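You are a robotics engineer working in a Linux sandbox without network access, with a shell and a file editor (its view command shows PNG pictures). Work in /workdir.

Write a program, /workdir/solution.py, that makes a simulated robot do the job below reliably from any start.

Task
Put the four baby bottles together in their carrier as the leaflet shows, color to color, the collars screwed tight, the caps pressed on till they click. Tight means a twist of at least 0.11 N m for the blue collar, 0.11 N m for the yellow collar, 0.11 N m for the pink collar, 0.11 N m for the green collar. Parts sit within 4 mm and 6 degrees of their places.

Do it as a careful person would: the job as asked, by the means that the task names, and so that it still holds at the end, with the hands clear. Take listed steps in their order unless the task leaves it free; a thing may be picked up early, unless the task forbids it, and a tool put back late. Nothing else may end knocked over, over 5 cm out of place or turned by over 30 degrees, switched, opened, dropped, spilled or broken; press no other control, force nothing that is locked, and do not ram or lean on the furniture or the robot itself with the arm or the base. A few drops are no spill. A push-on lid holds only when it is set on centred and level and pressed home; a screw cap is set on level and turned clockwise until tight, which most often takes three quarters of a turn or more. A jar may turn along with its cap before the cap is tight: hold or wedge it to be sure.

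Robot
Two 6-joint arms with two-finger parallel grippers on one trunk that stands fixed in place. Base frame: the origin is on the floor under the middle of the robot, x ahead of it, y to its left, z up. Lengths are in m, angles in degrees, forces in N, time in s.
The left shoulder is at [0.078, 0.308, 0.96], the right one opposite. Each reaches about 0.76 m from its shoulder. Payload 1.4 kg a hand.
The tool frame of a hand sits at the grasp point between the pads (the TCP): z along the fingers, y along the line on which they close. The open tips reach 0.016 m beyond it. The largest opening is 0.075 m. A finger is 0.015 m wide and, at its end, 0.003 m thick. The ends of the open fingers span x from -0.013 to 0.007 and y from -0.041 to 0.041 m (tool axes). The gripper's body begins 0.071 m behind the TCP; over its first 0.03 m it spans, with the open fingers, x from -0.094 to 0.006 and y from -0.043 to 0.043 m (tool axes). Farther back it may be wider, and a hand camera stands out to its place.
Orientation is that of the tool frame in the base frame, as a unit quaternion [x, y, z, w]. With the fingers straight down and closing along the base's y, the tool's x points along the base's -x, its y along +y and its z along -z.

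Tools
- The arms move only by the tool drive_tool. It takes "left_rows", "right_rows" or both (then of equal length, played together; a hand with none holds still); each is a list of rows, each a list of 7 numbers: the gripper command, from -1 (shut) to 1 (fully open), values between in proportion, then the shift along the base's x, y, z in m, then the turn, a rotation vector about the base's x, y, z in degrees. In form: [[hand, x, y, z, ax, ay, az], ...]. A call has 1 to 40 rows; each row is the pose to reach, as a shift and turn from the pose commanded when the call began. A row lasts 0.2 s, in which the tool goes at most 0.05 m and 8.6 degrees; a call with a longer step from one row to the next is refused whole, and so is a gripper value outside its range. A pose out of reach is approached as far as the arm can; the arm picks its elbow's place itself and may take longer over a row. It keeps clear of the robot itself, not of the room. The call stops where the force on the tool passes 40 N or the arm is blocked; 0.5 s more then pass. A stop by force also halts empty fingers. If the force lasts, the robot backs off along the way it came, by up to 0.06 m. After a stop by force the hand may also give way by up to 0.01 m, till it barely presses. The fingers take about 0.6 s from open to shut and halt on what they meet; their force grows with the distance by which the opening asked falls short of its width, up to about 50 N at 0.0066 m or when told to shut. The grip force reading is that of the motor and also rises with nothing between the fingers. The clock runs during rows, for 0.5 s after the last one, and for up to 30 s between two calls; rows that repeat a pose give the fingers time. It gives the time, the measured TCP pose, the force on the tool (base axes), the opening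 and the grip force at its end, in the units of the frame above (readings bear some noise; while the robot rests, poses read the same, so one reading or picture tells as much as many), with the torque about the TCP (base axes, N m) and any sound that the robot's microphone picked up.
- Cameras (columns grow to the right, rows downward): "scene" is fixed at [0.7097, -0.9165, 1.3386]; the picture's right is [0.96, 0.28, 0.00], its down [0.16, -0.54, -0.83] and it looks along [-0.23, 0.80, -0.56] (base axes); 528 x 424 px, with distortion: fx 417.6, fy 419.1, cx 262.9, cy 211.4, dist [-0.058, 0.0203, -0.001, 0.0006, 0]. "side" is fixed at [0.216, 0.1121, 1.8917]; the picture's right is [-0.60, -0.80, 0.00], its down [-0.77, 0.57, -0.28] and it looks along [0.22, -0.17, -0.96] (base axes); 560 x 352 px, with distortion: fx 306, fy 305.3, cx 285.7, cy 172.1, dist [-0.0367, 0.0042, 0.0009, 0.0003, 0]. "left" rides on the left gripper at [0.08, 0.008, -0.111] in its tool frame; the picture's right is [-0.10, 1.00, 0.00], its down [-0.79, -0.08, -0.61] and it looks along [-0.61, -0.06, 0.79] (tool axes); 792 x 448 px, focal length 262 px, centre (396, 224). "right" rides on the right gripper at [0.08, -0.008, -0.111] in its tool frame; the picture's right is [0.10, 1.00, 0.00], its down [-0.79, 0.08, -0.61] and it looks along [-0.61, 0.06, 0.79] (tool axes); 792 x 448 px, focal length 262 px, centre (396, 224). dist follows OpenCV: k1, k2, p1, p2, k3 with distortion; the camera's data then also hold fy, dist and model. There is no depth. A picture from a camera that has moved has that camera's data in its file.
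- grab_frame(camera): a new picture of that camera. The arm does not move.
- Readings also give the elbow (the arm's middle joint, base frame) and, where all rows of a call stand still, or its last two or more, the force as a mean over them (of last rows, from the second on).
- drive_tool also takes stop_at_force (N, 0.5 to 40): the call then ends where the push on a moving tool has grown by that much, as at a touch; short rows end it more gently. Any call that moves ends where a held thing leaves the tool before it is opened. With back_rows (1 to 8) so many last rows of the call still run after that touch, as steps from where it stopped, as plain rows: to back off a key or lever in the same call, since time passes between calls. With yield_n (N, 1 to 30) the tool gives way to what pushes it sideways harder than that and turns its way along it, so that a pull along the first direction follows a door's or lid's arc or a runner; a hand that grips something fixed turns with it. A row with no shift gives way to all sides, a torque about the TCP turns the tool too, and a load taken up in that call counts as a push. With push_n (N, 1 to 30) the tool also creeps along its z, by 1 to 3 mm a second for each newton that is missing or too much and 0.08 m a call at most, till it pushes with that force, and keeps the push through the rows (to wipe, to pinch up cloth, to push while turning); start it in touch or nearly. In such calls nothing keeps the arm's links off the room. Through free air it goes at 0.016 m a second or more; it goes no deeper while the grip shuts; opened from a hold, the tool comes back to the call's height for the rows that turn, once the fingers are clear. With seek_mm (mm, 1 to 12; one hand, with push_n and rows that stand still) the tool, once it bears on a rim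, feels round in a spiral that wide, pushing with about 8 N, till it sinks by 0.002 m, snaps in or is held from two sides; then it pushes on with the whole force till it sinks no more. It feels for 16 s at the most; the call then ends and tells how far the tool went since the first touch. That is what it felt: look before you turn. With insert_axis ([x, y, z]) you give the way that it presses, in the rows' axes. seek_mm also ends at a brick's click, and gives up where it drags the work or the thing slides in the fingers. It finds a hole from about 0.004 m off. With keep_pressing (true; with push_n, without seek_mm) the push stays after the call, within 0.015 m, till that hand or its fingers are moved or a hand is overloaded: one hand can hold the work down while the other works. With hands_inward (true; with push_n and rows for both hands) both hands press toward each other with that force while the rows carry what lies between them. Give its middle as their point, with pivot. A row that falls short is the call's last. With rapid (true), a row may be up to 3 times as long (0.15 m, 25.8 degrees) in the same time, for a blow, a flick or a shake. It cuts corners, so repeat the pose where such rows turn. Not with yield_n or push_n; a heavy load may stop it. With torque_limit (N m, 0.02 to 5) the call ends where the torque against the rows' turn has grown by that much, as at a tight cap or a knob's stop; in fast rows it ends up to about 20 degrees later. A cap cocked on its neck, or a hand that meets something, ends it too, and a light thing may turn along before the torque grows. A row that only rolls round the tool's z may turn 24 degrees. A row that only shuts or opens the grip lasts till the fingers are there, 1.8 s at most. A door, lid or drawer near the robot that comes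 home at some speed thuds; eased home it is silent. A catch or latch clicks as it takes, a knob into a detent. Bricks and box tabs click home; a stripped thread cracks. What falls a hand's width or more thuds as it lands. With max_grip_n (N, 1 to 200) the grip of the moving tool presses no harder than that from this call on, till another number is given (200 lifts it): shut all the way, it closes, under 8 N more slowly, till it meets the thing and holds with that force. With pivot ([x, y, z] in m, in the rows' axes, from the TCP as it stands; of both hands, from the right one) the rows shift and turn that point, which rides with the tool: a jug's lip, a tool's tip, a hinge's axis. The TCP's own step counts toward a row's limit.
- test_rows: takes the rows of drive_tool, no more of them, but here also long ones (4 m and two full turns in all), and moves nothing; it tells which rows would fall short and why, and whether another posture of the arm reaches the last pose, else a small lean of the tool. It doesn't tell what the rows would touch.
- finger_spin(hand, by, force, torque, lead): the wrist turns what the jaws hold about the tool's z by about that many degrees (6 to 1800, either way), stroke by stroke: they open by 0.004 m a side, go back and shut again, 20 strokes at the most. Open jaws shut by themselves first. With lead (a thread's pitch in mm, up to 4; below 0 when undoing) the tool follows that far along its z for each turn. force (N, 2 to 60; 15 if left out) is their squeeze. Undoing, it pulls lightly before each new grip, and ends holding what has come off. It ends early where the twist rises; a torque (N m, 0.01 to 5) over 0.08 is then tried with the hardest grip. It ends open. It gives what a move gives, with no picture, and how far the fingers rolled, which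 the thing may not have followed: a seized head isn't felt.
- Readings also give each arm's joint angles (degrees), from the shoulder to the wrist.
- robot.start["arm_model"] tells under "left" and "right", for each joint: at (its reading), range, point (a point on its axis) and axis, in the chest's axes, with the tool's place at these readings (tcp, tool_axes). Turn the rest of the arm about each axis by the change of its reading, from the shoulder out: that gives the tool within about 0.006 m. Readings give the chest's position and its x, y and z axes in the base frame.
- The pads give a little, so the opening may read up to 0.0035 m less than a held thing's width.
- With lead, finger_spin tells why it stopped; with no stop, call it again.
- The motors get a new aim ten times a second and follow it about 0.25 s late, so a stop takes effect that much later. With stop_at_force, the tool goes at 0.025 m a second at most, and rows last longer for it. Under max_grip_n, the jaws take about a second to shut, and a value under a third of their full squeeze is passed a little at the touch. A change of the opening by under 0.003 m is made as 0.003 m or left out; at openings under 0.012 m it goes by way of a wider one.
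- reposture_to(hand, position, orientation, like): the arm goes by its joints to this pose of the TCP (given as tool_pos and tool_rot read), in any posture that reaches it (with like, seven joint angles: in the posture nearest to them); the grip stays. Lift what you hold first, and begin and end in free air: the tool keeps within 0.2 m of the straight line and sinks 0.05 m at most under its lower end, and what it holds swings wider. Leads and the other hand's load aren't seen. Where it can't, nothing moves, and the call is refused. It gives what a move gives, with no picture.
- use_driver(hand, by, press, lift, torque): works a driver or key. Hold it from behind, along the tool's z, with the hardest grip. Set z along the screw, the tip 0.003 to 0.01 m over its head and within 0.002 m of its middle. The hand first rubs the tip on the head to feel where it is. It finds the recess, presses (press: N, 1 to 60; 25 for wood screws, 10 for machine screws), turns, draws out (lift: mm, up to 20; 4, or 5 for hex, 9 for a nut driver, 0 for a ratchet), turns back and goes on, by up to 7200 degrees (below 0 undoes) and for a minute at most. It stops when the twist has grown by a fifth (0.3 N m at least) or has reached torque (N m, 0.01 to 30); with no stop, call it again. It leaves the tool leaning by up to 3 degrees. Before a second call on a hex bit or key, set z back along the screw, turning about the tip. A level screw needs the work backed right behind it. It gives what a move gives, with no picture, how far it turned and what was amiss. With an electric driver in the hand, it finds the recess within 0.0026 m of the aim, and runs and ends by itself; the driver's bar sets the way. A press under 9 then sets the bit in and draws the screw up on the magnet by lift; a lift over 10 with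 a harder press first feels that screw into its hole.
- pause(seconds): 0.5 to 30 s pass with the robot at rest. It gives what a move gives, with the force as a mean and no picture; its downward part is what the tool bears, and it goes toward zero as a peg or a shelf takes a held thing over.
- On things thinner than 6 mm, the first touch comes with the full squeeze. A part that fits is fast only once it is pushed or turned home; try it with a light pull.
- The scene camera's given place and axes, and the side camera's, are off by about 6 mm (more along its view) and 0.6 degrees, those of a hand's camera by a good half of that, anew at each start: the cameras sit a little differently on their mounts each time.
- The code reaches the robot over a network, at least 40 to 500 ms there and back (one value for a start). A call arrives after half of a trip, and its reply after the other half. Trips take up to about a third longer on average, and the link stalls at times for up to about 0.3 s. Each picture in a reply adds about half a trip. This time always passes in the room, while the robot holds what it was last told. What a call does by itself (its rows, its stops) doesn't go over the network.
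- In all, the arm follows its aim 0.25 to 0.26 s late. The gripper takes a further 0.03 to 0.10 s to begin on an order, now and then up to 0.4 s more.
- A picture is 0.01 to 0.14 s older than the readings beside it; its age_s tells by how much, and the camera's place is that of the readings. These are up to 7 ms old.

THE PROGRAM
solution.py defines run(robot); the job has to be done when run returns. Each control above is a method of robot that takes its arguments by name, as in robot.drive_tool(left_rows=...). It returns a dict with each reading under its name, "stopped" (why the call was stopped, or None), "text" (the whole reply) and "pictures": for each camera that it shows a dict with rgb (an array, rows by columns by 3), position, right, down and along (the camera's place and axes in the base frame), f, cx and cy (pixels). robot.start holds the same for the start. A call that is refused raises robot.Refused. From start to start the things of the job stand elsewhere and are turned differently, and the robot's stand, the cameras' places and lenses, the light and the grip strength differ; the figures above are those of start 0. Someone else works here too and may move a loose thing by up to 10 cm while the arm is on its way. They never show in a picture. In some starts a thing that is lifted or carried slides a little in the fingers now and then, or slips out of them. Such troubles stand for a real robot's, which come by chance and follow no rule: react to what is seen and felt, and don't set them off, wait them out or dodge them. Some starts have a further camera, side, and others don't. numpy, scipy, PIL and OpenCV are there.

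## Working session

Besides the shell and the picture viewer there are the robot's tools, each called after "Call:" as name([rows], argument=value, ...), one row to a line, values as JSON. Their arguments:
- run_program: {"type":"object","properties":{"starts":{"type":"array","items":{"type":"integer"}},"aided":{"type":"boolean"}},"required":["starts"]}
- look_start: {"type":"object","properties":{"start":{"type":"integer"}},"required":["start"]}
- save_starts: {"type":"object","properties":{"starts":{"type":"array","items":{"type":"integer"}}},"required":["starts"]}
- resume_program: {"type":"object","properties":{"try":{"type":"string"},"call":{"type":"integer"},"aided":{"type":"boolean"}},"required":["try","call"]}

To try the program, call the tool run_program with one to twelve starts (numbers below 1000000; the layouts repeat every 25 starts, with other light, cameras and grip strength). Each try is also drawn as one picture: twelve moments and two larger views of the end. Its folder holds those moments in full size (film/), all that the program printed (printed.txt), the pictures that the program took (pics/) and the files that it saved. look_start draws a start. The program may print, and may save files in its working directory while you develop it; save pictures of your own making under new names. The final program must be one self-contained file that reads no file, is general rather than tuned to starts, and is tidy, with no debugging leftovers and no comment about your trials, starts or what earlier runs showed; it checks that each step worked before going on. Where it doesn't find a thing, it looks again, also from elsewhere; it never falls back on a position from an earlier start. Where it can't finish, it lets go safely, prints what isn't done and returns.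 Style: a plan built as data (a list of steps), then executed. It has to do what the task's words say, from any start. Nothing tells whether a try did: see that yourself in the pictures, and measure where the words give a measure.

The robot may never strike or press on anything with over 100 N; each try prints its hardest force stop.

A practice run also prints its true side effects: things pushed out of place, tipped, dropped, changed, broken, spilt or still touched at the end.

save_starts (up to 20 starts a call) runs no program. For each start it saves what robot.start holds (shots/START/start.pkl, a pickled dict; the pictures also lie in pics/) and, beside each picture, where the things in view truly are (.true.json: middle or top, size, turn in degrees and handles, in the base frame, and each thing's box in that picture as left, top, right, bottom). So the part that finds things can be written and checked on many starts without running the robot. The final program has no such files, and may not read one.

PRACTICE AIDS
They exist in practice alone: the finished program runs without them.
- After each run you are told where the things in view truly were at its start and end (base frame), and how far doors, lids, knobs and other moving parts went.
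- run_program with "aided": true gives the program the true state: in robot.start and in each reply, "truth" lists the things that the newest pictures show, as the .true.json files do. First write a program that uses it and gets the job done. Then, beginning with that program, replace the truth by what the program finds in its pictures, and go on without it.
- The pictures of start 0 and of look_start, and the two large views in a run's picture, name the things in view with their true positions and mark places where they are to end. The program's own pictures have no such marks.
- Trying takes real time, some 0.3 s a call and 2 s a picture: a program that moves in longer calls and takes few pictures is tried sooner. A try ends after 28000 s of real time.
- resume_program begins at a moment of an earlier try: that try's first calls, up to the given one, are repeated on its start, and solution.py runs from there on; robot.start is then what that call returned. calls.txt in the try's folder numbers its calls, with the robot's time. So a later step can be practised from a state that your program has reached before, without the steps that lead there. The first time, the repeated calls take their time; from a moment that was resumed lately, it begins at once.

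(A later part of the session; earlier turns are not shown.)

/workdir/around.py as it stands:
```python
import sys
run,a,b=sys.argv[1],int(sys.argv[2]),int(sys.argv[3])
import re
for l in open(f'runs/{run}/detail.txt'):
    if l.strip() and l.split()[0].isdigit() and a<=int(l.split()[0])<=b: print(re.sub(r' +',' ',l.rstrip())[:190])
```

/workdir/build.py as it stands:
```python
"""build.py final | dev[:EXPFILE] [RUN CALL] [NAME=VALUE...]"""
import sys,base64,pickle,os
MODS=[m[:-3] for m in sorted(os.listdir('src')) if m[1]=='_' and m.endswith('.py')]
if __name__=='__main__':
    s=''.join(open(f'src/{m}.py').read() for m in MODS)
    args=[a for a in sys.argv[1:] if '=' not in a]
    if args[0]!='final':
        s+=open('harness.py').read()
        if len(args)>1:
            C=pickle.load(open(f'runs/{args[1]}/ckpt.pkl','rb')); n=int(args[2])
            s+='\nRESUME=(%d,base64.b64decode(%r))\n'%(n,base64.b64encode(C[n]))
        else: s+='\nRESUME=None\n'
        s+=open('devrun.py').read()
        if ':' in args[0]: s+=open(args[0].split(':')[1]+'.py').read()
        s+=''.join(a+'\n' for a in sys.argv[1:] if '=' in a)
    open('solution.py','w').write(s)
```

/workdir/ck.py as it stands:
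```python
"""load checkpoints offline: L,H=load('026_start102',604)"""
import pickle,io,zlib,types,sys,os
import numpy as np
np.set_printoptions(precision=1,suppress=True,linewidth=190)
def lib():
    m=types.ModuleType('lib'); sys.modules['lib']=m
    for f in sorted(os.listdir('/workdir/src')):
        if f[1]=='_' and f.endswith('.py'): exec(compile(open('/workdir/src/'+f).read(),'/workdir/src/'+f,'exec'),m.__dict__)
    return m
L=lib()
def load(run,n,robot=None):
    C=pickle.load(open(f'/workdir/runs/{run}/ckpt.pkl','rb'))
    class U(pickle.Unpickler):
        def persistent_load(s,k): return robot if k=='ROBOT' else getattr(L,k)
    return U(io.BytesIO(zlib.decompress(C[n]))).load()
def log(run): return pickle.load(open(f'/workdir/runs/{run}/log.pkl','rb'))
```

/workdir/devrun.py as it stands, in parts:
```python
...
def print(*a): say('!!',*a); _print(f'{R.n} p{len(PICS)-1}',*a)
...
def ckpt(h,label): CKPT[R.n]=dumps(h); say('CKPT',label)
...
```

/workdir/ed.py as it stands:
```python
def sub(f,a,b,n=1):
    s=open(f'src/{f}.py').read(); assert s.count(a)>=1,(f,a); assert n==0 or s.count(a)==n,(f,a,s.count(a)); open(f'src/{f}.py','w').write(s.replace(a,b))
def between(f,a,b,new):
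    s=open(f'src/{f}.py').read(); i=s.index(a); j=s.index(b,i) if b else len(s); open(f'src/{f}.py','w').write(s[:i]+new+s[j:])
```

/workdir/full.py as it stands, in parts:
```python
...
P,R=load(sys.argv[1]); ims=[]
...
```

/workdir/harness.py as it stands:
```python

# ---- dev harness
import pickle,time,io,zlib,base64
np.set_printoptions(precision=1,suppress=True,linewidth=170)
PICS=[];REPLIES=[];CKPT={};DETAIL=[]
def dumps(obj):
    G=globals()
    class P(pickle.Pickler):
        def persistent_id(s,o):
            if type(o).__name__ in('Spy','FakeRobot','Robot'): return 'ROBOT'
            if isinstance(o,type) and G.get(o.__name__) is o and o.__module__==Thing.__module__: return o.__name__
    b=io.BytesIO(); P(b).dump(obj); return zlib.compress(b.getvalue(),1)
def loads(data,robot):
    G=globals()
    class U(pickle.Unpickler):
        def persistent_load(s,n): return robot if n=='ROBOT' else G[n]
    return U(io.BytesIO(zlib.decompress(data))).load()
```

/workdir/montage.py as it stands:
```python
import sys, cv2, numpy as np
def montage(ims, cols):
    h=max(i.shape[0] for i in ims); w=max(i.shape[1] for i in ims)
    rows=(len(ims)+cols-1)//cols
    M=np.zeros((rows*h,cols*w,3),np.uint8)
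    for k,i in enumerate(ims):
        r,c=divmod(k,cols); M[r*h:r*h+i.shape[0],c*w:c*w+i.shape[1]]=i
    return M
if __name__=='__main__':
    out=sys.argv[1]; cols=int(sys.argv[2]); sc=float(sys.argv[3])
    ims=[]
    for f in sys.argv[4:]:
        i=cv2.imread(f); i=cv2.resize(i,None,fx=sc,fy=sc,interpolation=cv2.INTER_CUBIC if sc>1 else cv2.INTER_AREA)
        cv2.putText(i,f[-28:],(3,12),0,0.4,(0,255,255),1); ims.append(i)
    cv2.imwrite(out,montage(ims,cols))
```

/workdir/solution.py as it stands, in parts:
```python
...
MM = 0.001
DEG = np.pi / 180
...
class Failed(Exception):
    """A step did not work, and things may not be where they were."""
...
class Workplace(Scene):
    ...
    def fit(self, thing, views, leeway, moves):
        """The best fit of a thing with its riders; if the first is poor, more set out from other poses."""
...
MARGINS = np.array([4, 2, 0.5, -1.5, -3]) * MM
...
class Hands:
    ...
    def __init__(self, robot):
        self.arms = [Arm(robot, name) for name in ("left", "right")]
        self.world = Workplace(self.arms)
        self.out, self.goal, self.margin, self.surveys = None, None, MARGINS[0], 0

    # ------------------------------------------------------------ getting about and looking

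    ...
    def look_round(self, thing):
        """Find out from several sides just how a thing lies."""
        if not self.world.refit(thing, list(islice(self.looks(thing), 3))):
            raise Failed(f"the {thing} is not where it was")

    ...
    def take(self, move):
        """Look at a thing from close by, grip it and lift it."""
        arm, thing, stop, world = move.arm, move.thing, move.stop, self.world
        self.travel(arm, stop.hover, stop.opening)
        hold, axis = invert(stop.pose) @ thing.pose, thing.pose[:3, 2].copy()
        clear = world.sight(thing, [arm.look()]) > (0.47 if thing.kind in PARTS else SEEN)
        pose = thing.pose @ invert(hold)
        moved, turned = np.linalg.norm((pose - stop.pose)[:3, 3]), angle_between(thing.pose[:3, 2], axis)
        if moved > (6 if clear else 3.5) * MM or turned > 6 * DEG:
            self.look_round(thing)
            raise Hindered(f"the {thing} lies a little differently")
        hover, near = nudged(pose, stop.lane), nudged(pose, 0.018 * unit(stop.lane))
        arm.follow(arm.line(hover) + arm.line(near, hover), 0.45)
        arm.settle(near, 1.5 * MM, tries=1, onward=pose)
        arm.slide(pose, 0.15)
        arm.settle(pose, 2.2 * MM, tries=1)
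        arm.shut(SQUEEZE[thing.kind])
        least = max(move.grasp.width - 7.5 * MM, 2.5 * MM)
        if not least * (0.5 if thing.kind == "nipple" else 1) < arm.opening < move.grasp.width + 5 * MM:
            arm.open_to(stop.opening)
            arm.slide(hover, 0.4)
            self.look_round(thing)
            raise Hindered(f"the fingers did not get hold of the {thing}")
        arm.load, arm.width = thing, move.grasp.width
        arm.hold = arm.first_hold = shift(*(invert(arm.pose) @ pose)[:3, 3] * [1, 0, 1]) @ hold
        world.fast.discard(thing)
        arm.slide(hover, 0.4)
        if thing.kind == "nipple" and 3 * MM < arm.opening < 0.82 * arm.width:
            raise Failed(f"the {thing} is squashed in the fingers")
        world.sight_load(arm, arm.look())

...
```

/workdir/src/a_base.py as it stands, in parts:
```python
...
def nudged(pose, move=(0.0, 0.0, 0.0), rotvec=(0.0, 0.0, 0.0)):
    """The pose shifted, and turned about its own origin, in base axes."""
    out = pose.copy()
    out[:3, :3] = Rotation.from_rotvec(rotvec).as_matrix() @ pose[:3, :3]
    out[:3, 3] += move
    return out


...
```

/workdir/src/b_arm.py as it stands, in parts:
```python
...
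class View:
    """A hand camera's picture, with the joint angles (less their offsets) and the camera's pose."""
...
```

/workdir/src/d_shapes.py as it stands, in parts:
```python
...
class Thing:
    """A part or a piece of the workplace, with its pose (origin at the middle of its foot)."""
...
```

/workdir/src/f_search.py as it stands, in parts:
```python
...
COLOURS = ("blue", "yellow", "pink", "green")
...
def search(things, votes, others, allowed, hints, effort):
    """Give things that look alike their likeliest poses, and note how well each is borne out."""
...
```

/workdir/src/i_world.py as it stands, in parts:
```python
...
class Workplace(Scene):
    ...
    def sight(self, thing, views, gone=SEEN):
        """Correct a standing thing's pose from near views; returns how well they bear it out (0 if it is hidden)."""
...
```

View /workdir/tmp/m.png

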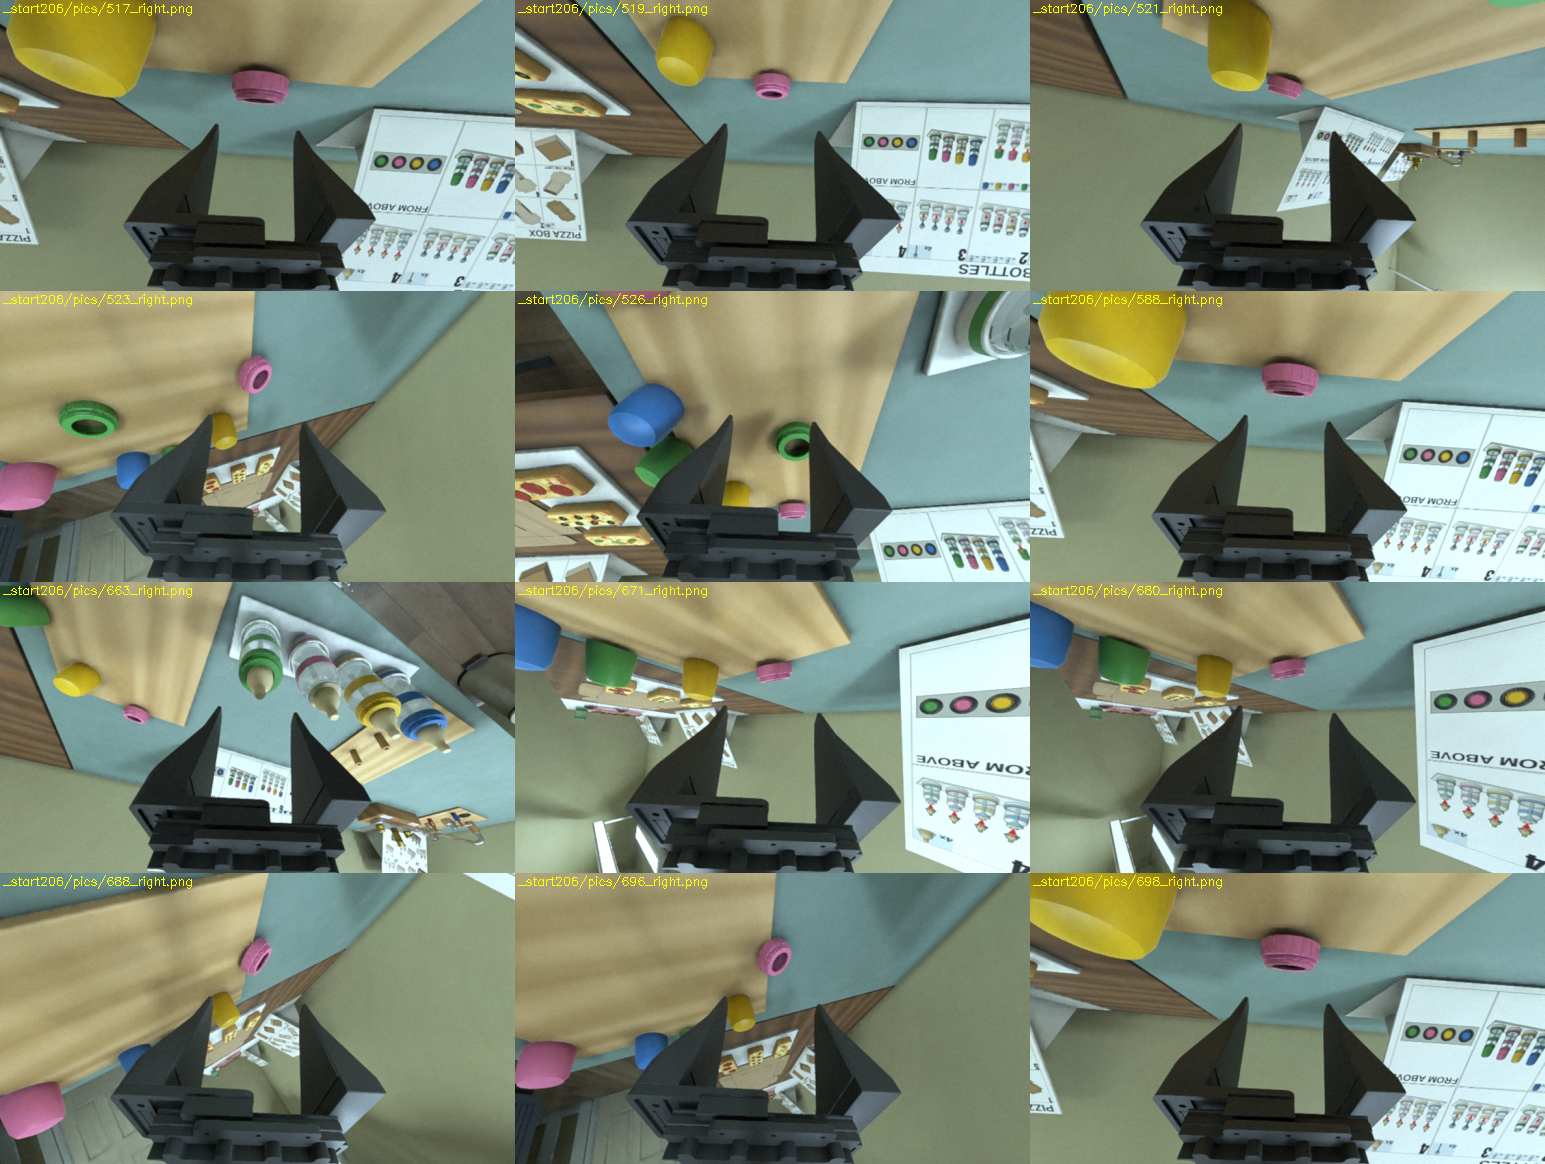

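```bash
cd /workdir; for s in 200 210; do ls runs/034_start$s/pics | grep png | sort -n | sed -n 31,38p | tr '\n' ' '; echo; done; f=""; for s in 200 210; do for p in $(ls runs/034_start$s/pics | grep png | sort -n | sed -n 33,36p); do f="$f runs/034_start$s/pics/$p"; done; done; python montage.py tmp/m.png 4 0.5 $f; grep -h "hold white carrier" runs/03[23]_start*/detail.txt | sed 's/  */ /g' | cut -c1-110
```

```text
070_right.png 073_right.png 077_left.png 084_left.png 094_left.png 096_left.png 098_left.png 101_left.png 
070_right.png 073_right.png 077_left.png 084_left.png 095_left.png 097_left.png 100_left.png 102_left.png 
68 t134 p29 hold white carrier s0.43 n675 p0.99 d[-0.6 -0.5 -0.1] a0.9 T[-0.5 0.9 1.8] tilt 1/2 MULTI
70 t140 p30 hold white carrier s0.42 n677 p0.98 d[-0.3 -0.1 0.2] a0.3 T[-0.1 1.1 0.7] tilt 2/2 MULTI
68 t133 p29 hold white carrier s0.49 n362 p0.93 d[ 0. -0.9 -0.7] a0.6 T[-1.4 -1.2 0.3] tilt 1/1 MULTI
70 t136 p30 hold white carrier s0.50 n362 p0.88 d[ 0.3 -0. -0.3] a0.1 T[-0.5 0.2 0.4] tilt 1/1 MULTI
68 t128 p29 hold white carrier s0.52 n507 p0.93 d[-0.6 0.1 -0.2] a0.4 T[-1. -0. 0.2] tilt 2/1
70 t131 p30 hold white carrier s0.49 n509 p0.93 d[-0.3 -0.1 0.2] a0.3 T[-0. 1.2 -0.1] tilt 1/1 MULTI
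69 t147 p29 hold white carrier s0.44 n314 p0.77 d[-0.7 0.2 -1.8] a0.6 T[-0.9 0.7 1.1] tilt 2/1 MULTI
71 t154 p30 hold white carrier s0.43 n311 p0.97 d[ 0. -0.1 -0.2] a0.4 T[-0.9 -1.9 2.6] tilt 1/0 MULTI
69 t131 p29 hold white carrier s0.51 n485 p0.82 d[-1.5 0.3 0.6] a0.4 T[ 0.7 -0.1 1.7] tilt 1/2
71 t135 p30 hold white carrier s0.43 n496 p0.88 d[ 3.3 -0.6 4.3] a7.0 T[-2.7 1.7 1.9] tilt 7/6 MULTI
73 t138 p31 hold white carrier s0.42 n499 p0.85 d[-0.7 -0. 0.8] a0.5 T[0.3 1.5 2.3] tilt 1/1 MULTI
69 t146 p29 hold white carrier s0.46 n363 p0.89 d[-0.1 -0.3 -0.4] a0.7 T[-1.2 0. 1. ] tilt 3/2 MULTI
71 t152 p30 hold white carrier s0.45 n361 p0.95 d[ 0.2 -0.1 -0.2] a0.1 T[-0.3 0.3 1.8] tilt 1/1 MULTI
67 t126 p29 hold white carrier s0.41 n751 p0.96 d[ 0.3 0.2 -0.3] a1.0 T[-1. 0.1 -0.1] tilt 1/0 MULTI
69 t132 p30 hold white carrier s0.44 n749 p0.93 d[ 0.2 0.2 -0.2] a0.2 T[ 0. -1.3 0.1] tilt 1/1 MULTI
69 t135 p29 hold white carrier s0.41 n563 p0.74 d[-2.6 1.1 6. ] a5.6 T[-0.9 1.7 -0.2] tilt 5/8 MULTI
71 t140 p30 hold white carrier s0.49 n565 p0.88 d[-0.8 -0.1 -0.9] a2.3 T[-0.2 0.2 0.7] tilt 3/4 MULTI
69 t137 p29 hold white carrier s0.44 n332 p0.72 d[ 0.5 0.4 -0.9] a0.7 T[-1.7 1.8 1.3] tilt 1/0 MULTI
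71 t142 p30 hold white carrier s0.45 n333 p0.87 d[ 0.1 0.1 -0.3] a0.1 T[-1. 1.3 1.6] tilt 1/2 MULTI
68 t139 p29 hold white carrier s0.44 n755 p0.99 d[ 0.1 -0.4 0.2] a2.7 T[ 1. -5.1 -0.3] tilt 4/3 MULTI
70 t146 p30 hold white carrier s0.46 n754 p0.98 d[-0.2 -0.1 0.3] a0.2 T[ 0.6 -3.1 -0.1] tilt 1/3 MULTI
68 t127 p29 hold white carrier s0.35 n668 p0.86 d[0.3 0.2 0.2] a1.4 T[-1.8 0.4 0.2] tilt 3/3 MULTI
70 t134 p30 hold white carrier s0.37 n663 p0.99 d[ 0.2 0. -0.2] a0.5 T[-1.4 -0.9 1.5] tilt 1/1 MULTI
68 t126 p29 hold white carrier s0.40 n749 p0.97 d[ 0.4 -0.1 -0.2] a0.8 T[-0.5 -0.3 -0.1] tilt 1/1 MULTI
70 t131 p30 hold white carrier s0.42 n755 p0.94 d[ 1.6 -0. 2.4] a2.0 T[-1.2 0.4 0.3] tilt 3/2 MULTI
69 t161 p29 hold white carrier s0.39 n489 p0.81 d[-0.6 -0.1 -0.8] a0.8 T[-0.9 -0.7 0.7] tilt 2/2 MULTI
71 t170 p30 hold white carrier s0.35 n497 p0.89 d[-0.5 0.8 0.1] a1.0 T[ 0.5 -1.8 1.2] tilt 0/1 MULTI
67 t148 p29 hold white carrier s0.49 n330 p0.79 d[-2.2 0.8 4. ] a6.3 T[-0.4 0.5 2.2] tilt 7/8 MULTI
69 t154 p30 hold white carrier s0.50 n350 p0.96 d[-2.2 0.5 3.2] a3.3 T[ 0.1 -1.4 1.5] tilt 4/4
68 t147 p29 hold white carrier s0.36 n541 p0.99 d[-1.8 -1.1 0.2] a2.1 T[-1.3 -1.6 -0. ] tilt 2/1 MULTI
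70 t154 p30 hold white carrier s0.35 n544 p0.95 d[-0.1 -0.2 0.6] a0.1 T[-0.6 -0.9 0.2] tilt 1/3 MULTI
67 t142 p29 hold white carrier s0.40 n641 p0.94 d[ 0.1 -0.1 0.4] a0.6 T[-0.5 -0.2 1.2] tilt 2/3 MULTI
69 t150 p30 hold white carrier s0.41 n640 p0.96 d[ 0.2 -0. 0.3] a0.6 T[ 0.7 0. -0.3] tilt 1/1 MULTI
68 t136 p29 hold white carrier s0.49 n545 p0.98 d[-0.5 0.1 -0.4] a0.5 T[-0.7 -0.7 2.2] tilt 3/3 MULTI
70 t141 p30 hold white carrier s0.44 n544 p0.93 d[-0.2 -0.2 0.2] a0.1 T[-0.1 0.6 1.7] tilt 1/1 MULTI
68 t127 p29 hold white carrier s0.52 n504 p0.87 d[-0.9 -0.2 1.1] a0.2 T[-0.1 -0.4 0.5] tilt 4/4
70 t129 p30 hold white carrier s0.54 n500 p0.85 d[-0.5 0.1 0.6] a0.1 T[0.6 1.4 0.7] tilt 1/1
69 t132 p29 hold white carrier s0.44 n385 p0.94 d[0.2 0.3 0.2] a0.3 T[-1.9 -0.6 -0.1] tilt 1/1 MULTI
71 t138 p30 hold white carrier s0.41 n380 p0.78 d[-0.2 0. -0.5] a0.5 T[-0.9 0.7 0.3] tilt 1/0 MULTI
68 t158 p29 hold white carrier s0.40 n652 p0.98 d[ 0.2 -0.1 -0.3] a0.8 T[-0.5 -0.2 0.9] tilt 1/1 MULTI
70 t166 p30 hold white carrier s0.42 n651 p0.97 d[ 0.2 -0. -0.3] a0.1 T[-1.8 -0.8 1. ] tilt 0/1 MULTI
69 t140 p29 hold white carrier s0.40 n313 p0.89 d[ 0.2 -0.1 -0.1] a0.6 T[-0.8 -0. 0.1] tilt 1/1 MULTI
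71 t146 p30 hold white carrier s0.40 n322 p0.95 d[ 0.2 0. -0.1] a0.2 T[-0.6 0.4 1.3] tilt 0/1 MULTI
68 t142 p29 hold white carrier s0.49 n587 p0.95 d[-2.3 -0.8 -0. ] a2.7 T[2. 1.1 0.1] tilt 1/3 MULTI
70 t148 p30 hold white carrier s0.49 n588 p0.94 d[-0.3 -0.1 0.2] a0.6 T[2. 1.3 0.2] tilt 1/3 MULTI
```

View /workdir/tmp/m.png

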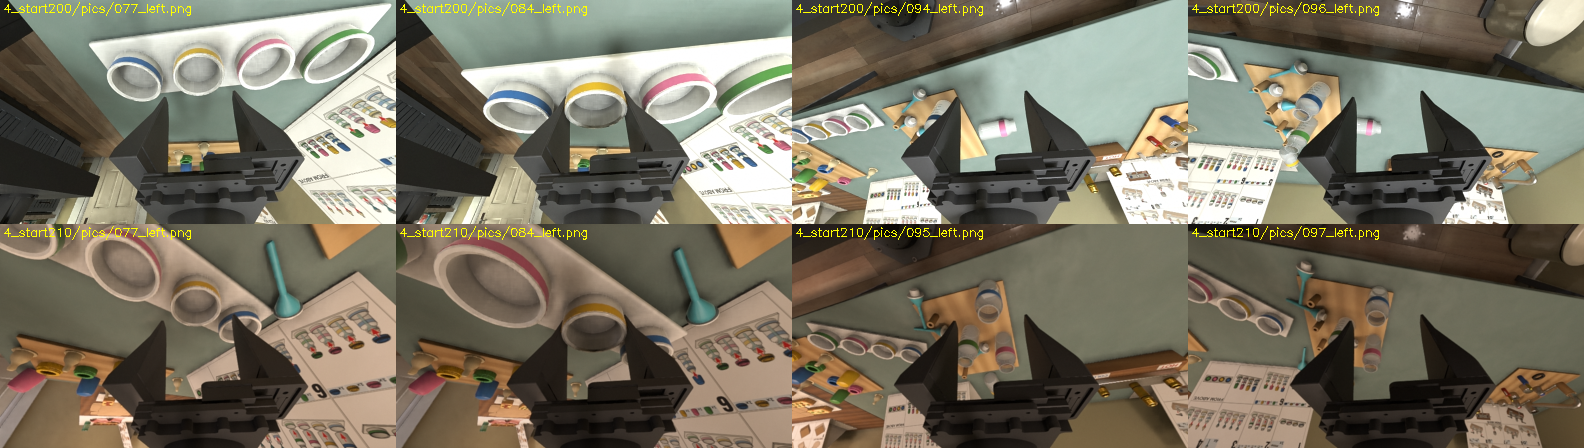

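```bash
cd /workdir; cat > t65.py <<'E'
import glob,re,numpy as np,collections
D=collections.defaultdict(list)
for f in sorted(glob.glob('runs/03[2-9]_start*/detail.txt')):
    for l in open(f):
        m=re.search(r'(hold|sight) \w+ (\w+) s([\d.]+) n(\d+) p([\d.]+).*?T\[(.*?)\]',l)
        if m: D[m[1],m[2]].append((float(m[3]),int(m[4]),float(m[5]),np.linalg.norm(np.array(m[6].split(),float)),f[5:17],l.split()[0]))
for k,v in sorted(D.items()):
    s=np.array([x[0] for x in v]); e=np.array([x[3] for x in v]); g=e<5
    print(k,len(v),'good pct',np.percentile(s[g],[0,1,5,50]).round(2),'bad',sorted([(x[0],round(x[3])) for x in v if x[3]>=7])[:14])
print(sorted([x for x in D['sight','carrier']])[:12])
E
python t65.py
```

```text
('hold', 'bottle') 407 good pct [0.   0.51 0.54 0.64] bad []
('hold', 'cap') 113 good pct [0.54 0.56 0.58 0.66] bad []
('hold', 'carrier') 45 good pct [0.35 0.35 0.35 0.44] bad []
('hold', 'collar') 203 good pct [0.48 0.5  0.51 0.6 ] bad []
('hold', 'nipple') 422 good pct [0.41 0.48 0.5  0.59] bad [(0.27, 14), (0.39, 32)]
('hold', 'tube') 348 good pct [0.36 0.41 0.52 0.68] bad [(0.28, 27), (0.39, 8)]
('sight', 'bottle') 2162 good pct [0.31 0.44 0.48 0.63] bad [(0.15, 21), (0.16, 31), (0.53, 7)]
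('sight', 'cap') 29 good pct [0.59 0.59 0.6  0.72] bad [(0.03, 74)]
('sight', 'carrier') 650 good pct [0.34 0.39 0.46 0.56] bad [(0.46, 10), (0.5, 7), (0.54, 8), (0.59, 8)]
('sight', 'collar') 50 good pct [0.54 0.54 0.54 0.6 ] bad [(0.01, 85)]
('sight', 'nipple') 107 good pct [0.49 0.5  0.53 0.61] bad [(0.06, 29), (0.12, 18), (0.36, 8), (0.36, 16), (0.36, 16), (0.37, 13), (0.38, 14), (0.4, 17), (0.42, 13)]
('sight', 'tube') 158 good pct [0.56 0.6  0.62 0.73] bad [(0.12, 28), (0.23, 11)]
[(0.34, 219, 0.96, np.float64(1.118033988749895), '033_start178', '94'), (0.36, 100, 0.0, np.float64(1.2688577540449522), '032_start148', '144'), (0.36, 191, 0.84, np.float64(1.606237840420901), '033_start193', '93'), (0.37, 174, 0.82, np.float64(2.8337254630609507), '032_start166', '153'), (0.38, 105, 0.93, np.float64(1.6763054614240211), '033_start193', '89'), (0.38, 3795, 0.65, np.float64(1.0295630140987), '033_start188', '286'), (0.39, 187, 0.92, np.float64(2.2), '033_start188', '153'), (0.39, 573, 0.74, np.float64(2.8705400188814645), '032_start171', '150'), (0.4, 165, 1.01, np.float64(2.1931712199461306), '032_start154', '212'), (0.4, 769, 0.87, np.float64(0.9695359714832658), '033_start185', '150'), (0.42, 106, 1.01, np.float64(1.118033988749895), '032_start149', '220'), (0.42, 684, 0.99, np.float64(2.186321110907545), '033_start185', '62')]
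```

```bash
cd /workdir; cat src/e_fit.py; sed -n '/^class Thing/,/^def /p' src/d_shapes.py
```

```text
# ---------------------------------------------------------------- fitting shapes to edges

EDGE_COLOURS = np.array([[0.25, 0.4, 0.15], [0.9, -0.9, 0], [0.35, 0.35, -0.7]], np.float32)


def sample(image, pixels):
    """Interpolated values of a picture at pixels of shape (n, m, 2)."""
    return cv2.remap(image, pixels.astype(np.float32), None, cv2.INTER_LINEAR,
                     borderMode=cv2.BORDER_REPLICATE)


def blocked(thing, eye, points, margin):
    """Whether a thing lies between an eye and the points."""
    hidden = np.zeros(len(points), bool)
    back = invert(thing.pose)
    points = apply(back, points)
    rays = unit(apply(back, eye) - points)
    to_middle = thing.shape.middle - points
    nearest = (to_middle * rays).sum(1)
    chord = (thing.shape.reach + 2 * MM) ** 2 - (to_middle ** 2).sum(1) + nearest ** 2
    chord = np.sqrt(np.maximum(chord, 0))
    near = np.flatnonzero((chord > 0) & (nearest + chord > 2 * MM))
    if len(near):
        first = np.maximum(nearest - chord, 2 * MM + 2 * max(margin, 0))[near]
        steps = first[:, None] + (nearest[near] + chord[near] - first)[:, None] * np.linspace(0, 1, 36) ** 1.4
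        path = points[near, None] + rays[near, None] * steps[..., None]
        hidden[near] = thing.shape.distance(path).min(1) < margin
    return hidden


def in_sight(view, points, others=()):
    """Whether points lie in the picture, hidden neither by the hand nor by other things."""
    pixels = view.project(points)
    seen = (pixels > 4).all(1) & (pixels < 2 * view.centre - 4).all(1)
    seen[seen] = ~hand_hides(view, points[seen])
    for other in others:
        seen[seen] = ~blocked(other, view.eye, points[seen], 0.6 * MM)
    return seen


def in_the_way(view, thing, others):
    """The other things that may hide some of a thing."""
    ray = thing.middle - view.eye
    found = []
    for other in others:
        if other is not thing and other.pose is not None and other.kind != "board":
            share = np.clip((other.middle - view.eye) @ ray / (ray @ ray), 0, 1)
            apart = np.linalg.norm(view.eye + share * ray - other.middle)
            if apart < other.shape.reach + share * thing.shape.reach:
                found.append(other)
    return found


def visible_contour(view, thing, others):
    """Points and directions (the thing's axes) of the edges that a view shows."""
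    points, directions = thing.shape.contour(apply(invert(thing.pose), view.eye))
    world = apply(thing.pose, points)
    seen = in_sight(view, world, in_the_way(view, thing, others))
    seen[seen] = ~blocked(thing, view.eye, world[seen], -0.45 * MM)
    return points[seen], directions[seen]


def edge_offsets(view, pixels, normals, spread):
    """Distance along each normal to the likeliest edge, and that edge's contrast."""
    if "smooth" not in view.cache:
        view.cache["smooth"] = cv2.GaussianBlur(view.rgb, (0, 0), 0.6)
    half = int(2 * spread + 2.5)
    steps = np.arange(-half, half + 1)
    lines = pixels[:, None] + normals[:, None] * steps[:, None]
    sideways = 1.3 * normals[:, None, ::-1] * [1, -1]
    colours = sum(sample(view.cache["smooth"], lines + k * sideways).astype(np.float32)
                  for k in (-1, 0, 1)) / 3
    contrast = np.linalg.norm((colours[:, 2:] - colours[:, :-2]) @ EDGE_COLOURS.T, axis=2)
    contrast /= colours.mean((1, 2))[:, None] + 25
    before, here, after = contrast[:, :-2], contrast[:, 1:-1], contrast[:, 2:]
    offsets = steps[2:-2] + 0.5 * (after - before) / np.maximum(2 * here - before - after, 1e-6)
    peaks = np.where((here >= before) & (here > after), here, 0)
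    best = (np.sqrt(peaks) * np.exp(-0.5 * (offsets / spread) ** 2)).argmax(1)
    rows = np.arange(len(best))
    return offsets[rows, best].clip(-half, half), peaks[rows, best]


@dataclass
class Fit:
    """A fitted pose, the share of its edge points that the pictures bear out, and how many were in sight."""
    pose: np.ndarray
    support: float
    edges: int


def joint_contour(view, thing, riders, others):
    """The visible edges of a thing and of those that ride on it, in the thing's axes."""
    points, directions = [], []
    for member in [thing, *riders]:
        own, place = visible_contour(view, member, [thing, *riders, *others]), invert(thing.pose) @ member.pose
        points.append(apply(place, own[0]))
        directions.append(own[1] @ place[:3, :3].T)
    return np.concatenate(points), np.concatenate(directions)


def fit_edges(thing, views, others, leeway, slack=3.0, rounds=8, riders=()):
    """Move a thing, with those that ride on it, until its edges lie on those in the pictures.

    leeway: how far its middle and its turn (base axes) may stray; slack: search range in pixels."""
    start, moved = thing.pose, Thing(thing.kind, thing.colour, thing.pose)
    others = [other for other in others if other is not thing and other not in riders]
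    prior = np.linalg.inv(leeway) if np.ndim(leeway) == 2 else np.diag(np.asarray(leeway) ** -2.0)
    for k, spread in enumerate(np.geomspace(slack, 1.0, rounds)):
        if k % 3 == 0:
            carried = [replace(rider, pose=moved.pose @ invert(start) @ rider.pose) for rider in riders]
            contours = [joint_contour(view, moved, carried, others) for view in views]
        middle = moved.middle
        normal, backed, count = prior.copy(), 0.0, 0
        pull = -prior @ np.r_[middle - thing.middle, rotvec_of(moved.pose @ invert(start))]
        for view, (points, directions) in zip(views, contours):
            if not len(points):
                continue
            points = apply(moved.pose, points)
            flat, slopes = pixel_sensitivity(view.pose, points)
            along = np.einsum("nij,nj->ni", slopes, directions @ moved.pose[:3, :3].T)
            across = unit(along)[:, ::-1] * [1, -1]
            offsets, contrast = edge_offsets(view, flat * view.focal + view.centre, across, spread)
            by_shift = np.einsum("ni,nij->nj", across, slopes) * view.focal
            rows = np.c_[by_shift, np.cross(points - middle, by_shift)]
            clear = contrast ** 2 / (contrast ** 2 + 0.06 ** 2)
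            weight = clear / (1 + (offsets / (0.6 * spread)) ** 2)
            normal += (rows.T * weight) @ rows
            pull += rows.T @ (weight * offsets)
            backed += (clear * np.exp(-0.5 * (offsets / 0.8) ** 2)).sum()
            count += len(points)
        step = np.linalg.solve(normal, pull)
        moved.pose = shift(*(middle + step[:3])) @ pose_of((0, 0, 0), step[3:]) @ shift(*-middle) @ moved.pose
    return Fit(rigid(moved.pose), backed / max(count, 1), count)
class Thing:
    """A part or a piece of the workplace, with its pose (origin at the middle of its foot)."""
    kind: str
    colour: str
    pose: np.ndarray = None
    worth: float = 0.0
    clicked: bool = False

    @property
    def shape(self):
        return SHAPES[self.kind]

    @property
    def middle(self):
        return apply(self.pose, self.shape.middle)

    @property
    def tilt(self):
        return angle_between(self.pose[:3, 2], UP)

    def __str__(self):
        return f"{self.colour} {self.kind}"


# ---------------------------------------------------------------- the hand (tool axes)

def block(*levels):
```

```bash
cd /workdir; grep -n "sight beige nipple s0.\(3\|4[0-6]\)" runs/03[23]_start*/detail.txt | sed 's/  */ /g' | cut -c1-170; python around.py 033_start180 285 312; sed -n '/^def polished/,/^def /p;/^def search/,/^def /p' src/f_search.py
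```

```text
runs/032_start156/detail.txt:203:306 t616 p100 sight beige nipple s0.36 n116 p0.88 d[-5.6 -3.7 -0.9] a1.0 T[-7. -2.6 2.9] tilt 22/23
runs/032_start156/detail.txt:208:308 t619 p101 sight beige nipple s0.37 n113 p0.84 d[-3. -3.7 -0.2] a2.3 T[-10. -6.3 6. ] tilt 23/23
runs/032_start156/detail.txt:211:316 t633 p102 sight beige nipple s0.42 n111 p0.82 d[-0.1 1.1 -0.2] a0.4 T[-9.1 -6.3 5.9] tilt 23/23
runs/032_start156/detail.txt:216:318 t636 p103 sight beige nipple s0.38 n114 p0.81 d[-2.3 5. -0.2] a2.2 T[-11.4 -1.2 8.3] tilt 25/23
runs/032_start156/detail.txt:221:320 t639 p104 sight beige nipple s0.36 n116 p0.79 d[-1.3 4.3 -0.1] a0.6 T[-12.7 3.1 8.6] tilt 25/23
runs/032_start156/detail.txt:224:328 t654 p105 sight beige nipple s0.36 n117 p0.81 d[ 0. 0.7 -0.2] a0.9 T[-12.7 3.8 8.5] tilt 25/23
runs/032_start156/detail.txt:229:330 t657 p106 sight beige nipple s0.40 n116 p0.77 d[-2.9 -7.5 -1.3] a1.6 T[-15.6 -3.7 5.2] tilt 25/23
286 t608 p93 sight beige nipple s0.55 n120 p1.01 d[ 0.4 -0.6 -0.3] a0.1 T[ 0.2 -1.1 -0.3] tilt 0/0
288 t612 p93 slid miss[-1.3 -1.3 -0.5] F[ 0.5 -0.3 2.1]
289 t614 p93 shut 34.7 f6.7 z767.2
297 t629 p96 refit beige nipple True d[-0.6 0.8 0.3] T[ 0.7 -0.4 0. ] tilt 0/0
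297 t629 p96 !! Could not put the yellow nipple: the fingers did not get hold of the beige nipple.
297 t629 p96 CLEAR
297 t629 p96 CKPT put nipple pink
297 t629 p96 take beige nipple left cost0.0 w28 lean7 at[319.7 -86.4 770. ] tilt0 lane[ 0. 0. 40.] open44
299 t632 p97 sight beige nipple s0.59 n123 p1.00 d[-0.9 -0.3 -0.5] a0.1 T[-0.3 -0.6 -0.5] tilt 0/0
302 t639 p97 slid miss[ 0.8 -0.7 -0.2] F[-0.8 0.6 2.1]
304 t644 p97 shut 26.7 f6.1 z772.4
306 t646 p98 hold beige nipple s0.54 n90 p0.93 d[ 0.1 0.3 -1.3] a0.3 T[-0.4 0.6 0.7] tilt 0/1
306 t646 p98 lay beige nipple at[351.7 92.8 870. ]
308 t650 p99 hold beige nipple s0.56 n92 p0.92 d[ 0.8 0. -1. ] a0.5 T[-2.2 1.3 1.5] tilt 1/0
308 t650 p99 sight pink bottle s0.57 n217 p0.88 d[ 0.4 -0.2 0.4] a0.5 T[0. 0.5 0.3] tilt 1/0
310 t652 p100 hold beige nipple s0.58 n92 p0.93 d[ 0.6 0.1 -0.9] a0.1 T[-2.9 -0.5 0.9] tilt 0/1
310 t652 p100 sight pink bottle s0.64 n167 p0.93 d[-1.1 -1.2 0.2] a0.3 T[-1.1 -0.7 0.5] tilt 0/0
def polished(thing, pose, views, others):
    """The best of several fits that set out near a pose."""
    random, middle, loose = np.random.default_rng(0), shift(*thing.shape.middle), thing.kind in PARTS
    views = best_views(Thing(thing.kind, thing.colour, pose), views, [o for o in others if o is not thing], 8)
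    best = judged(thing, pose, views, others, 4)
    for k in range(14):
        if k >= 2 and best[0] > (0.55, 0.42, 0.3)[k // 5]:
            break
        move = random.normal(0, (1.5 + k / 3) * MM, 3) * [1, 1, 0.5 * loose]
        spin = random.normal(0, 4 * MM / thing.shape.reach, 3) * [loose, loose, 1]
        if k % 4 == 0 and best[1][2, 2] > 0.8:
            move, spin = move * (k > 0), np.cross(best[1][:3, 2], UP)
        start = lifted(thing, nudged(best[1] @ middle, move, spin) @ invert(middle), others)
        best = max(best, judged(thing, start, views, others, 3), key=itemgetter(0))
    return best


def search(things, votes, others, allowed, hints, effort):
def search(things, votes, others, allowed, hints, effort):
    """Give things that look alike their likeliest poses, and note how well each is borne out."""
    thing, others = things[0], list(others)

    def free(pose):
        return not overlaps(Thing(thing.kind, thing.colour, pose), others)

    poses = list(filter(free, hints))
    for tilt, headings, places in RESTS[thing.kind]:
        matches = votes.matches(thing, tilt, headings, 3 if thing.kind in PARTS else 1, allowed)
        matches = (lifted(thing, pose, others) for pose in islice(matches, 40 * effort))
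        poses += islice(filter(free, matches), places * effort)
    found = [judged(thing, pose, best_views(Thing(thing.kind, thing.colour, pose), votes.views, others, 5), others, 4)
             for pose in poses]
    for thing in things:
        found = sorted((fit for fit in found if free(fit[1])), key=itemgetter(0), reverse=True)
        rivals = found[:1 if found and found[0][0] > SURE else 1 + effort]
        thing.worth, thing.pose = max((polished(thing, pose, votes.views, others) for _, pose in rivals),
                                      key=itemgetter(0), default=(0.0, None))
        if thing.pose is None:
            break
        others.append(thing)


def pegs_on(boards, views, others):
```

```bash
cd /workdir; grep -n "SEEN" src/*.py | cut -c1-150; grep -n "@dataclass" -A1 src/d_shapes.py
```

```text
src/f_search.py:20:OTHER, UNSEEN = len(PAINTS), len(PAINTS) + 1
src/f_search.py:61:        paints[own_hand_mask(view, 3) > 0] = UNSEEN
src/f_search.py:87:    hits, counts = np.zeros(UNSEEN), np.zeros(UNSEEN)
src/f_search.py:94:        hits += np.bincount(due, (shown == due) | (shown == BEIGE) & (due == WOOD), UNSEEN)
src/f_search.py:95:        counts += np.bincount(paints[seen], minlength=UNSEEN)
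src/f_search.py:118:        counts = np.zeros((UNSEEN, nz, ny, nx), np.uint8)
src/f_search.py:125:                    cv2.fillConvexPoly(picture, cv2.convexHull(view.project(points).astype(np.int32)), UNSEEN)
src/f_search.py:133:                paints = cv2.warpPerspective(picture, plane, (nx, ny), borderValue=UNSEEN,
src/f_search.py:135:                counts[:, level] += (paints == np.arange(UNSEEN, dtype=np.uint8)[:, None, None]) * weight
src/i_world.py:14:SEEN = 0.33
src/i_world.py:210:    def sight(self, thing, views, gone=SEEN):
src/i_world.py:223:        if fit.support >= SEEN:
src/i_world.py:238:        if fit.support < SEEN:
src/i_world.py:260:        if fit.edges < FEW_EDGES or fit.support * leniency < SEEN or error > leniency:
src/j_skills.py:137:        clear = world.sight(thing, [arm.look()]) > (0.47 if thing.kind in PARTS else SEEN)
src/j_skills.py:167:        if spot.base and self.world.sight(spot.base[0], [view], gone=0.2) < SEEN:
144:@dataclass(eq=False)
145-class Thing:
```

```bash
cd /workdir; cat full.py | head -30; cat > t66.py <<'E'
from ck import *
from lib import *
import glob,os
rng=np.random.default_rng(1); out=[]
for run in sorted(glob.glob('runs/033_start*'))[int(sys.argv[1])::2]:
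    run=run[5:]; C=pickle.load(open(f'runs/{run}/ckpt.pkl','rb')); P,R=log(run); H=load(run,sorted(C)[1]); W=H.world; arms={a.name:a for a in H.arms}
    files=sorted([f for f in glob.glob(f'runs/{run}/pics/*.png') if not os.path.basename(f).startswith('000')],key=lambda p:int(os.path.basename(p).split('_')[0]))
    cand=[(i,f) for i,p in enumerate(P) for f in p['fits'] if f['thing'][0]=='carrier' and not f['held'] and not f['riders']][:3]
    for i,f in cand:
        p=P[i]; v=View(arms[p['hand']],cv2.imread(files[i])[...,::-1].copy(),p['focal'],np.array([395.5,223.5]),p['angles'],p['opening'],p['pose'])
        W.things=[W.carrier]+[Thing(k,c,q) for k,c,q in p['all'] if k!='carrier']; W.stacks={c:[] for c in COLOURS}
        for k in range(4):
            a=rng.uniform(0,6.28); d=rng.uniform(.02,.1)
            W.carrier.pose=nudged(f['pose'],d*np.array([np.cos(a),np.sin(a),0]))
            s=W.sight(W.carrier,[v],gone=0); 
            print(run,i,round(f['support'],2),round(d*1e3),round(s,2),round(np.linalg.norm((W.carrier.pose-f['pose'])[:3,3])*1e3)); 
E
export OMP_NUM_THREADS=1; (python t66.py 0 > tmp/a.txt & python t66.py 1 > tmp/b.txt; wait); cat tmp/a.txt tmp/b.txt | sort -k5 -n -r | head -30; cat tmp/a.txt tmp/b.txt | wc -l
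```

```text
"""full.py RUN OUT idx...: whole pictures with all things overlaid"""
from pics import *
P,R=load(sys.argv[1]); ims=[]
for i in map(int,sys.argv[3:]):
    e=P[i]; v=view(e); T=[L.Thing(*x) for x in e['all']]; im=v.rgb[...,::-1].copy()
    for t in T:
        p=L.apply(t.pose,L.visible_contour(v,t,T)[0])
        for a,b in v.project(p).clip(-99,9999): cv2.circle(im,(int(a*4),int(b*4)),2,(0,0,255),-1,cv2.LINE_AA,2)
    cv2.putText(im,f"{i} {e['note']}",(3,14),0,.45,(0,255,255),1); ims.append(im)
cv2.imwrite(sys.argv[2],montage(ims,2))
033_start187 34 0.7 20 0.33 21
033_start188 31 0.57 25 0.3 25
033_start180 28 0.53 78 0.3 78
033_start194 34 0.66 60 0.28 60
033_start194 34 0.66 31 0.26 31
033_start188 31 0.57 33 0.26 33
033_start185 31 0.47 78 0.26 78
033_start188 31 0.57 37 0.25 37
033_start188 28 0.6 22 0.25 22
033_start193 31 0.49 66 0.24 66
033_start175 31 0.43 63 0.23 63
033_start187 31 0.5 37 0.22 37
033_start187 31 0.5 33 0.22 33
033_start187 31 0.5 25 0.21 25
033_start192 34 0.71 30 0.2 30
033_start190 34 0.6 56 0.2 56
033_start190 34 0.6 30 0.2 30
033_start187 31 0.5 40 0.2 40
033_start186 31 0.5 21 0.2 21
033_start185 34 0.56 59 0.2 59
033_start187 34 0.7 34 0.18 34
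033_start187 28 0.48 22 0.18 22
033_start186 34 0.7 97 0.18 97
033_start177 34 0.57 52 0.18 52
033_start194 34 0.66 59 0.17 59
033_start175 34 0.52 42 0.17 42
033_start175 31 0.43 22 0.17 22
033_start194 28 0.5 49 0.16 49
033_start194 28 0.5 36 0.16 36
033_start192 31 0.5 47 0.16 47
144
```

```bash
cd /workdir; cat > e4.py <<'E'
from ed import *
sub('i_world','''        if fit.support < SEEN:
            raise Failed(f"the {arm.load} does not show''','''        if fit.support < (FAINTLY_SEEN if arm.load is self.carrier else SEEN):
            raise Failed(f"the {arm.load} does not show''')
sub('i_world','''SEEN = 0.33
''','''# The share of a thing's edges that a picture has to bear out; many of a held carrier's are white on white.
SEEN, FAINTLY_SEEN = 0.33, 0.2
''')
sub('j_skills','''[view], gone=0.2) < SEEN''','''[view], gone=FAINTLY_SEEN) < SEEN''')
sub('j_skills','''        """Look at a thing from close by, grip it and lift it."""
''','''        """Look at a thing from close by, grip it and lift it.

        The more often the near view has been at odds with those from all round, the more it is trusted."""
''')
sub('j_skills','''        if moved > (6 if clear else 3.5) * MM or turned > 6 * DEG:
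            self.look_round(thing)
''','''        if max(moved / ((6 if clear else 3.5) * MM), turned / (6 * DEG)) > 1 + 0.5 * self.doubts[thing]:
            self.doubts[thing] += 1
            self.look_round(thing)
''')
sub('j_skills','''        self.out, self.goal, self.margin, self.surveys = None, None, MARGINS[0], 0
''','''        self.out, self.goal, self.margin, self.surveys = None, None, MARGINS[0], 0
        self.doubts = Counter()
''')
sub('j_skills','''        world.fast.discard(thing)
''','''        world.fast.discard(thing)
        del self.doubts[thing]
''')
E
python e4.py; export OMP_NUM_THREADS=1; python dry.py 6 | awk '{n=length($0); print substr($0, n-130)}'; python build.py dev MAX_SURVEYS=9
```

```text
R0.0 SL240/0 colR0.0 SL240/0 colR0.1 SR234/0 colR0.0 SR234/0 capR0.0 capR0.1 capR0.0 capR0.0 !!All four bottles are put together.!!
```

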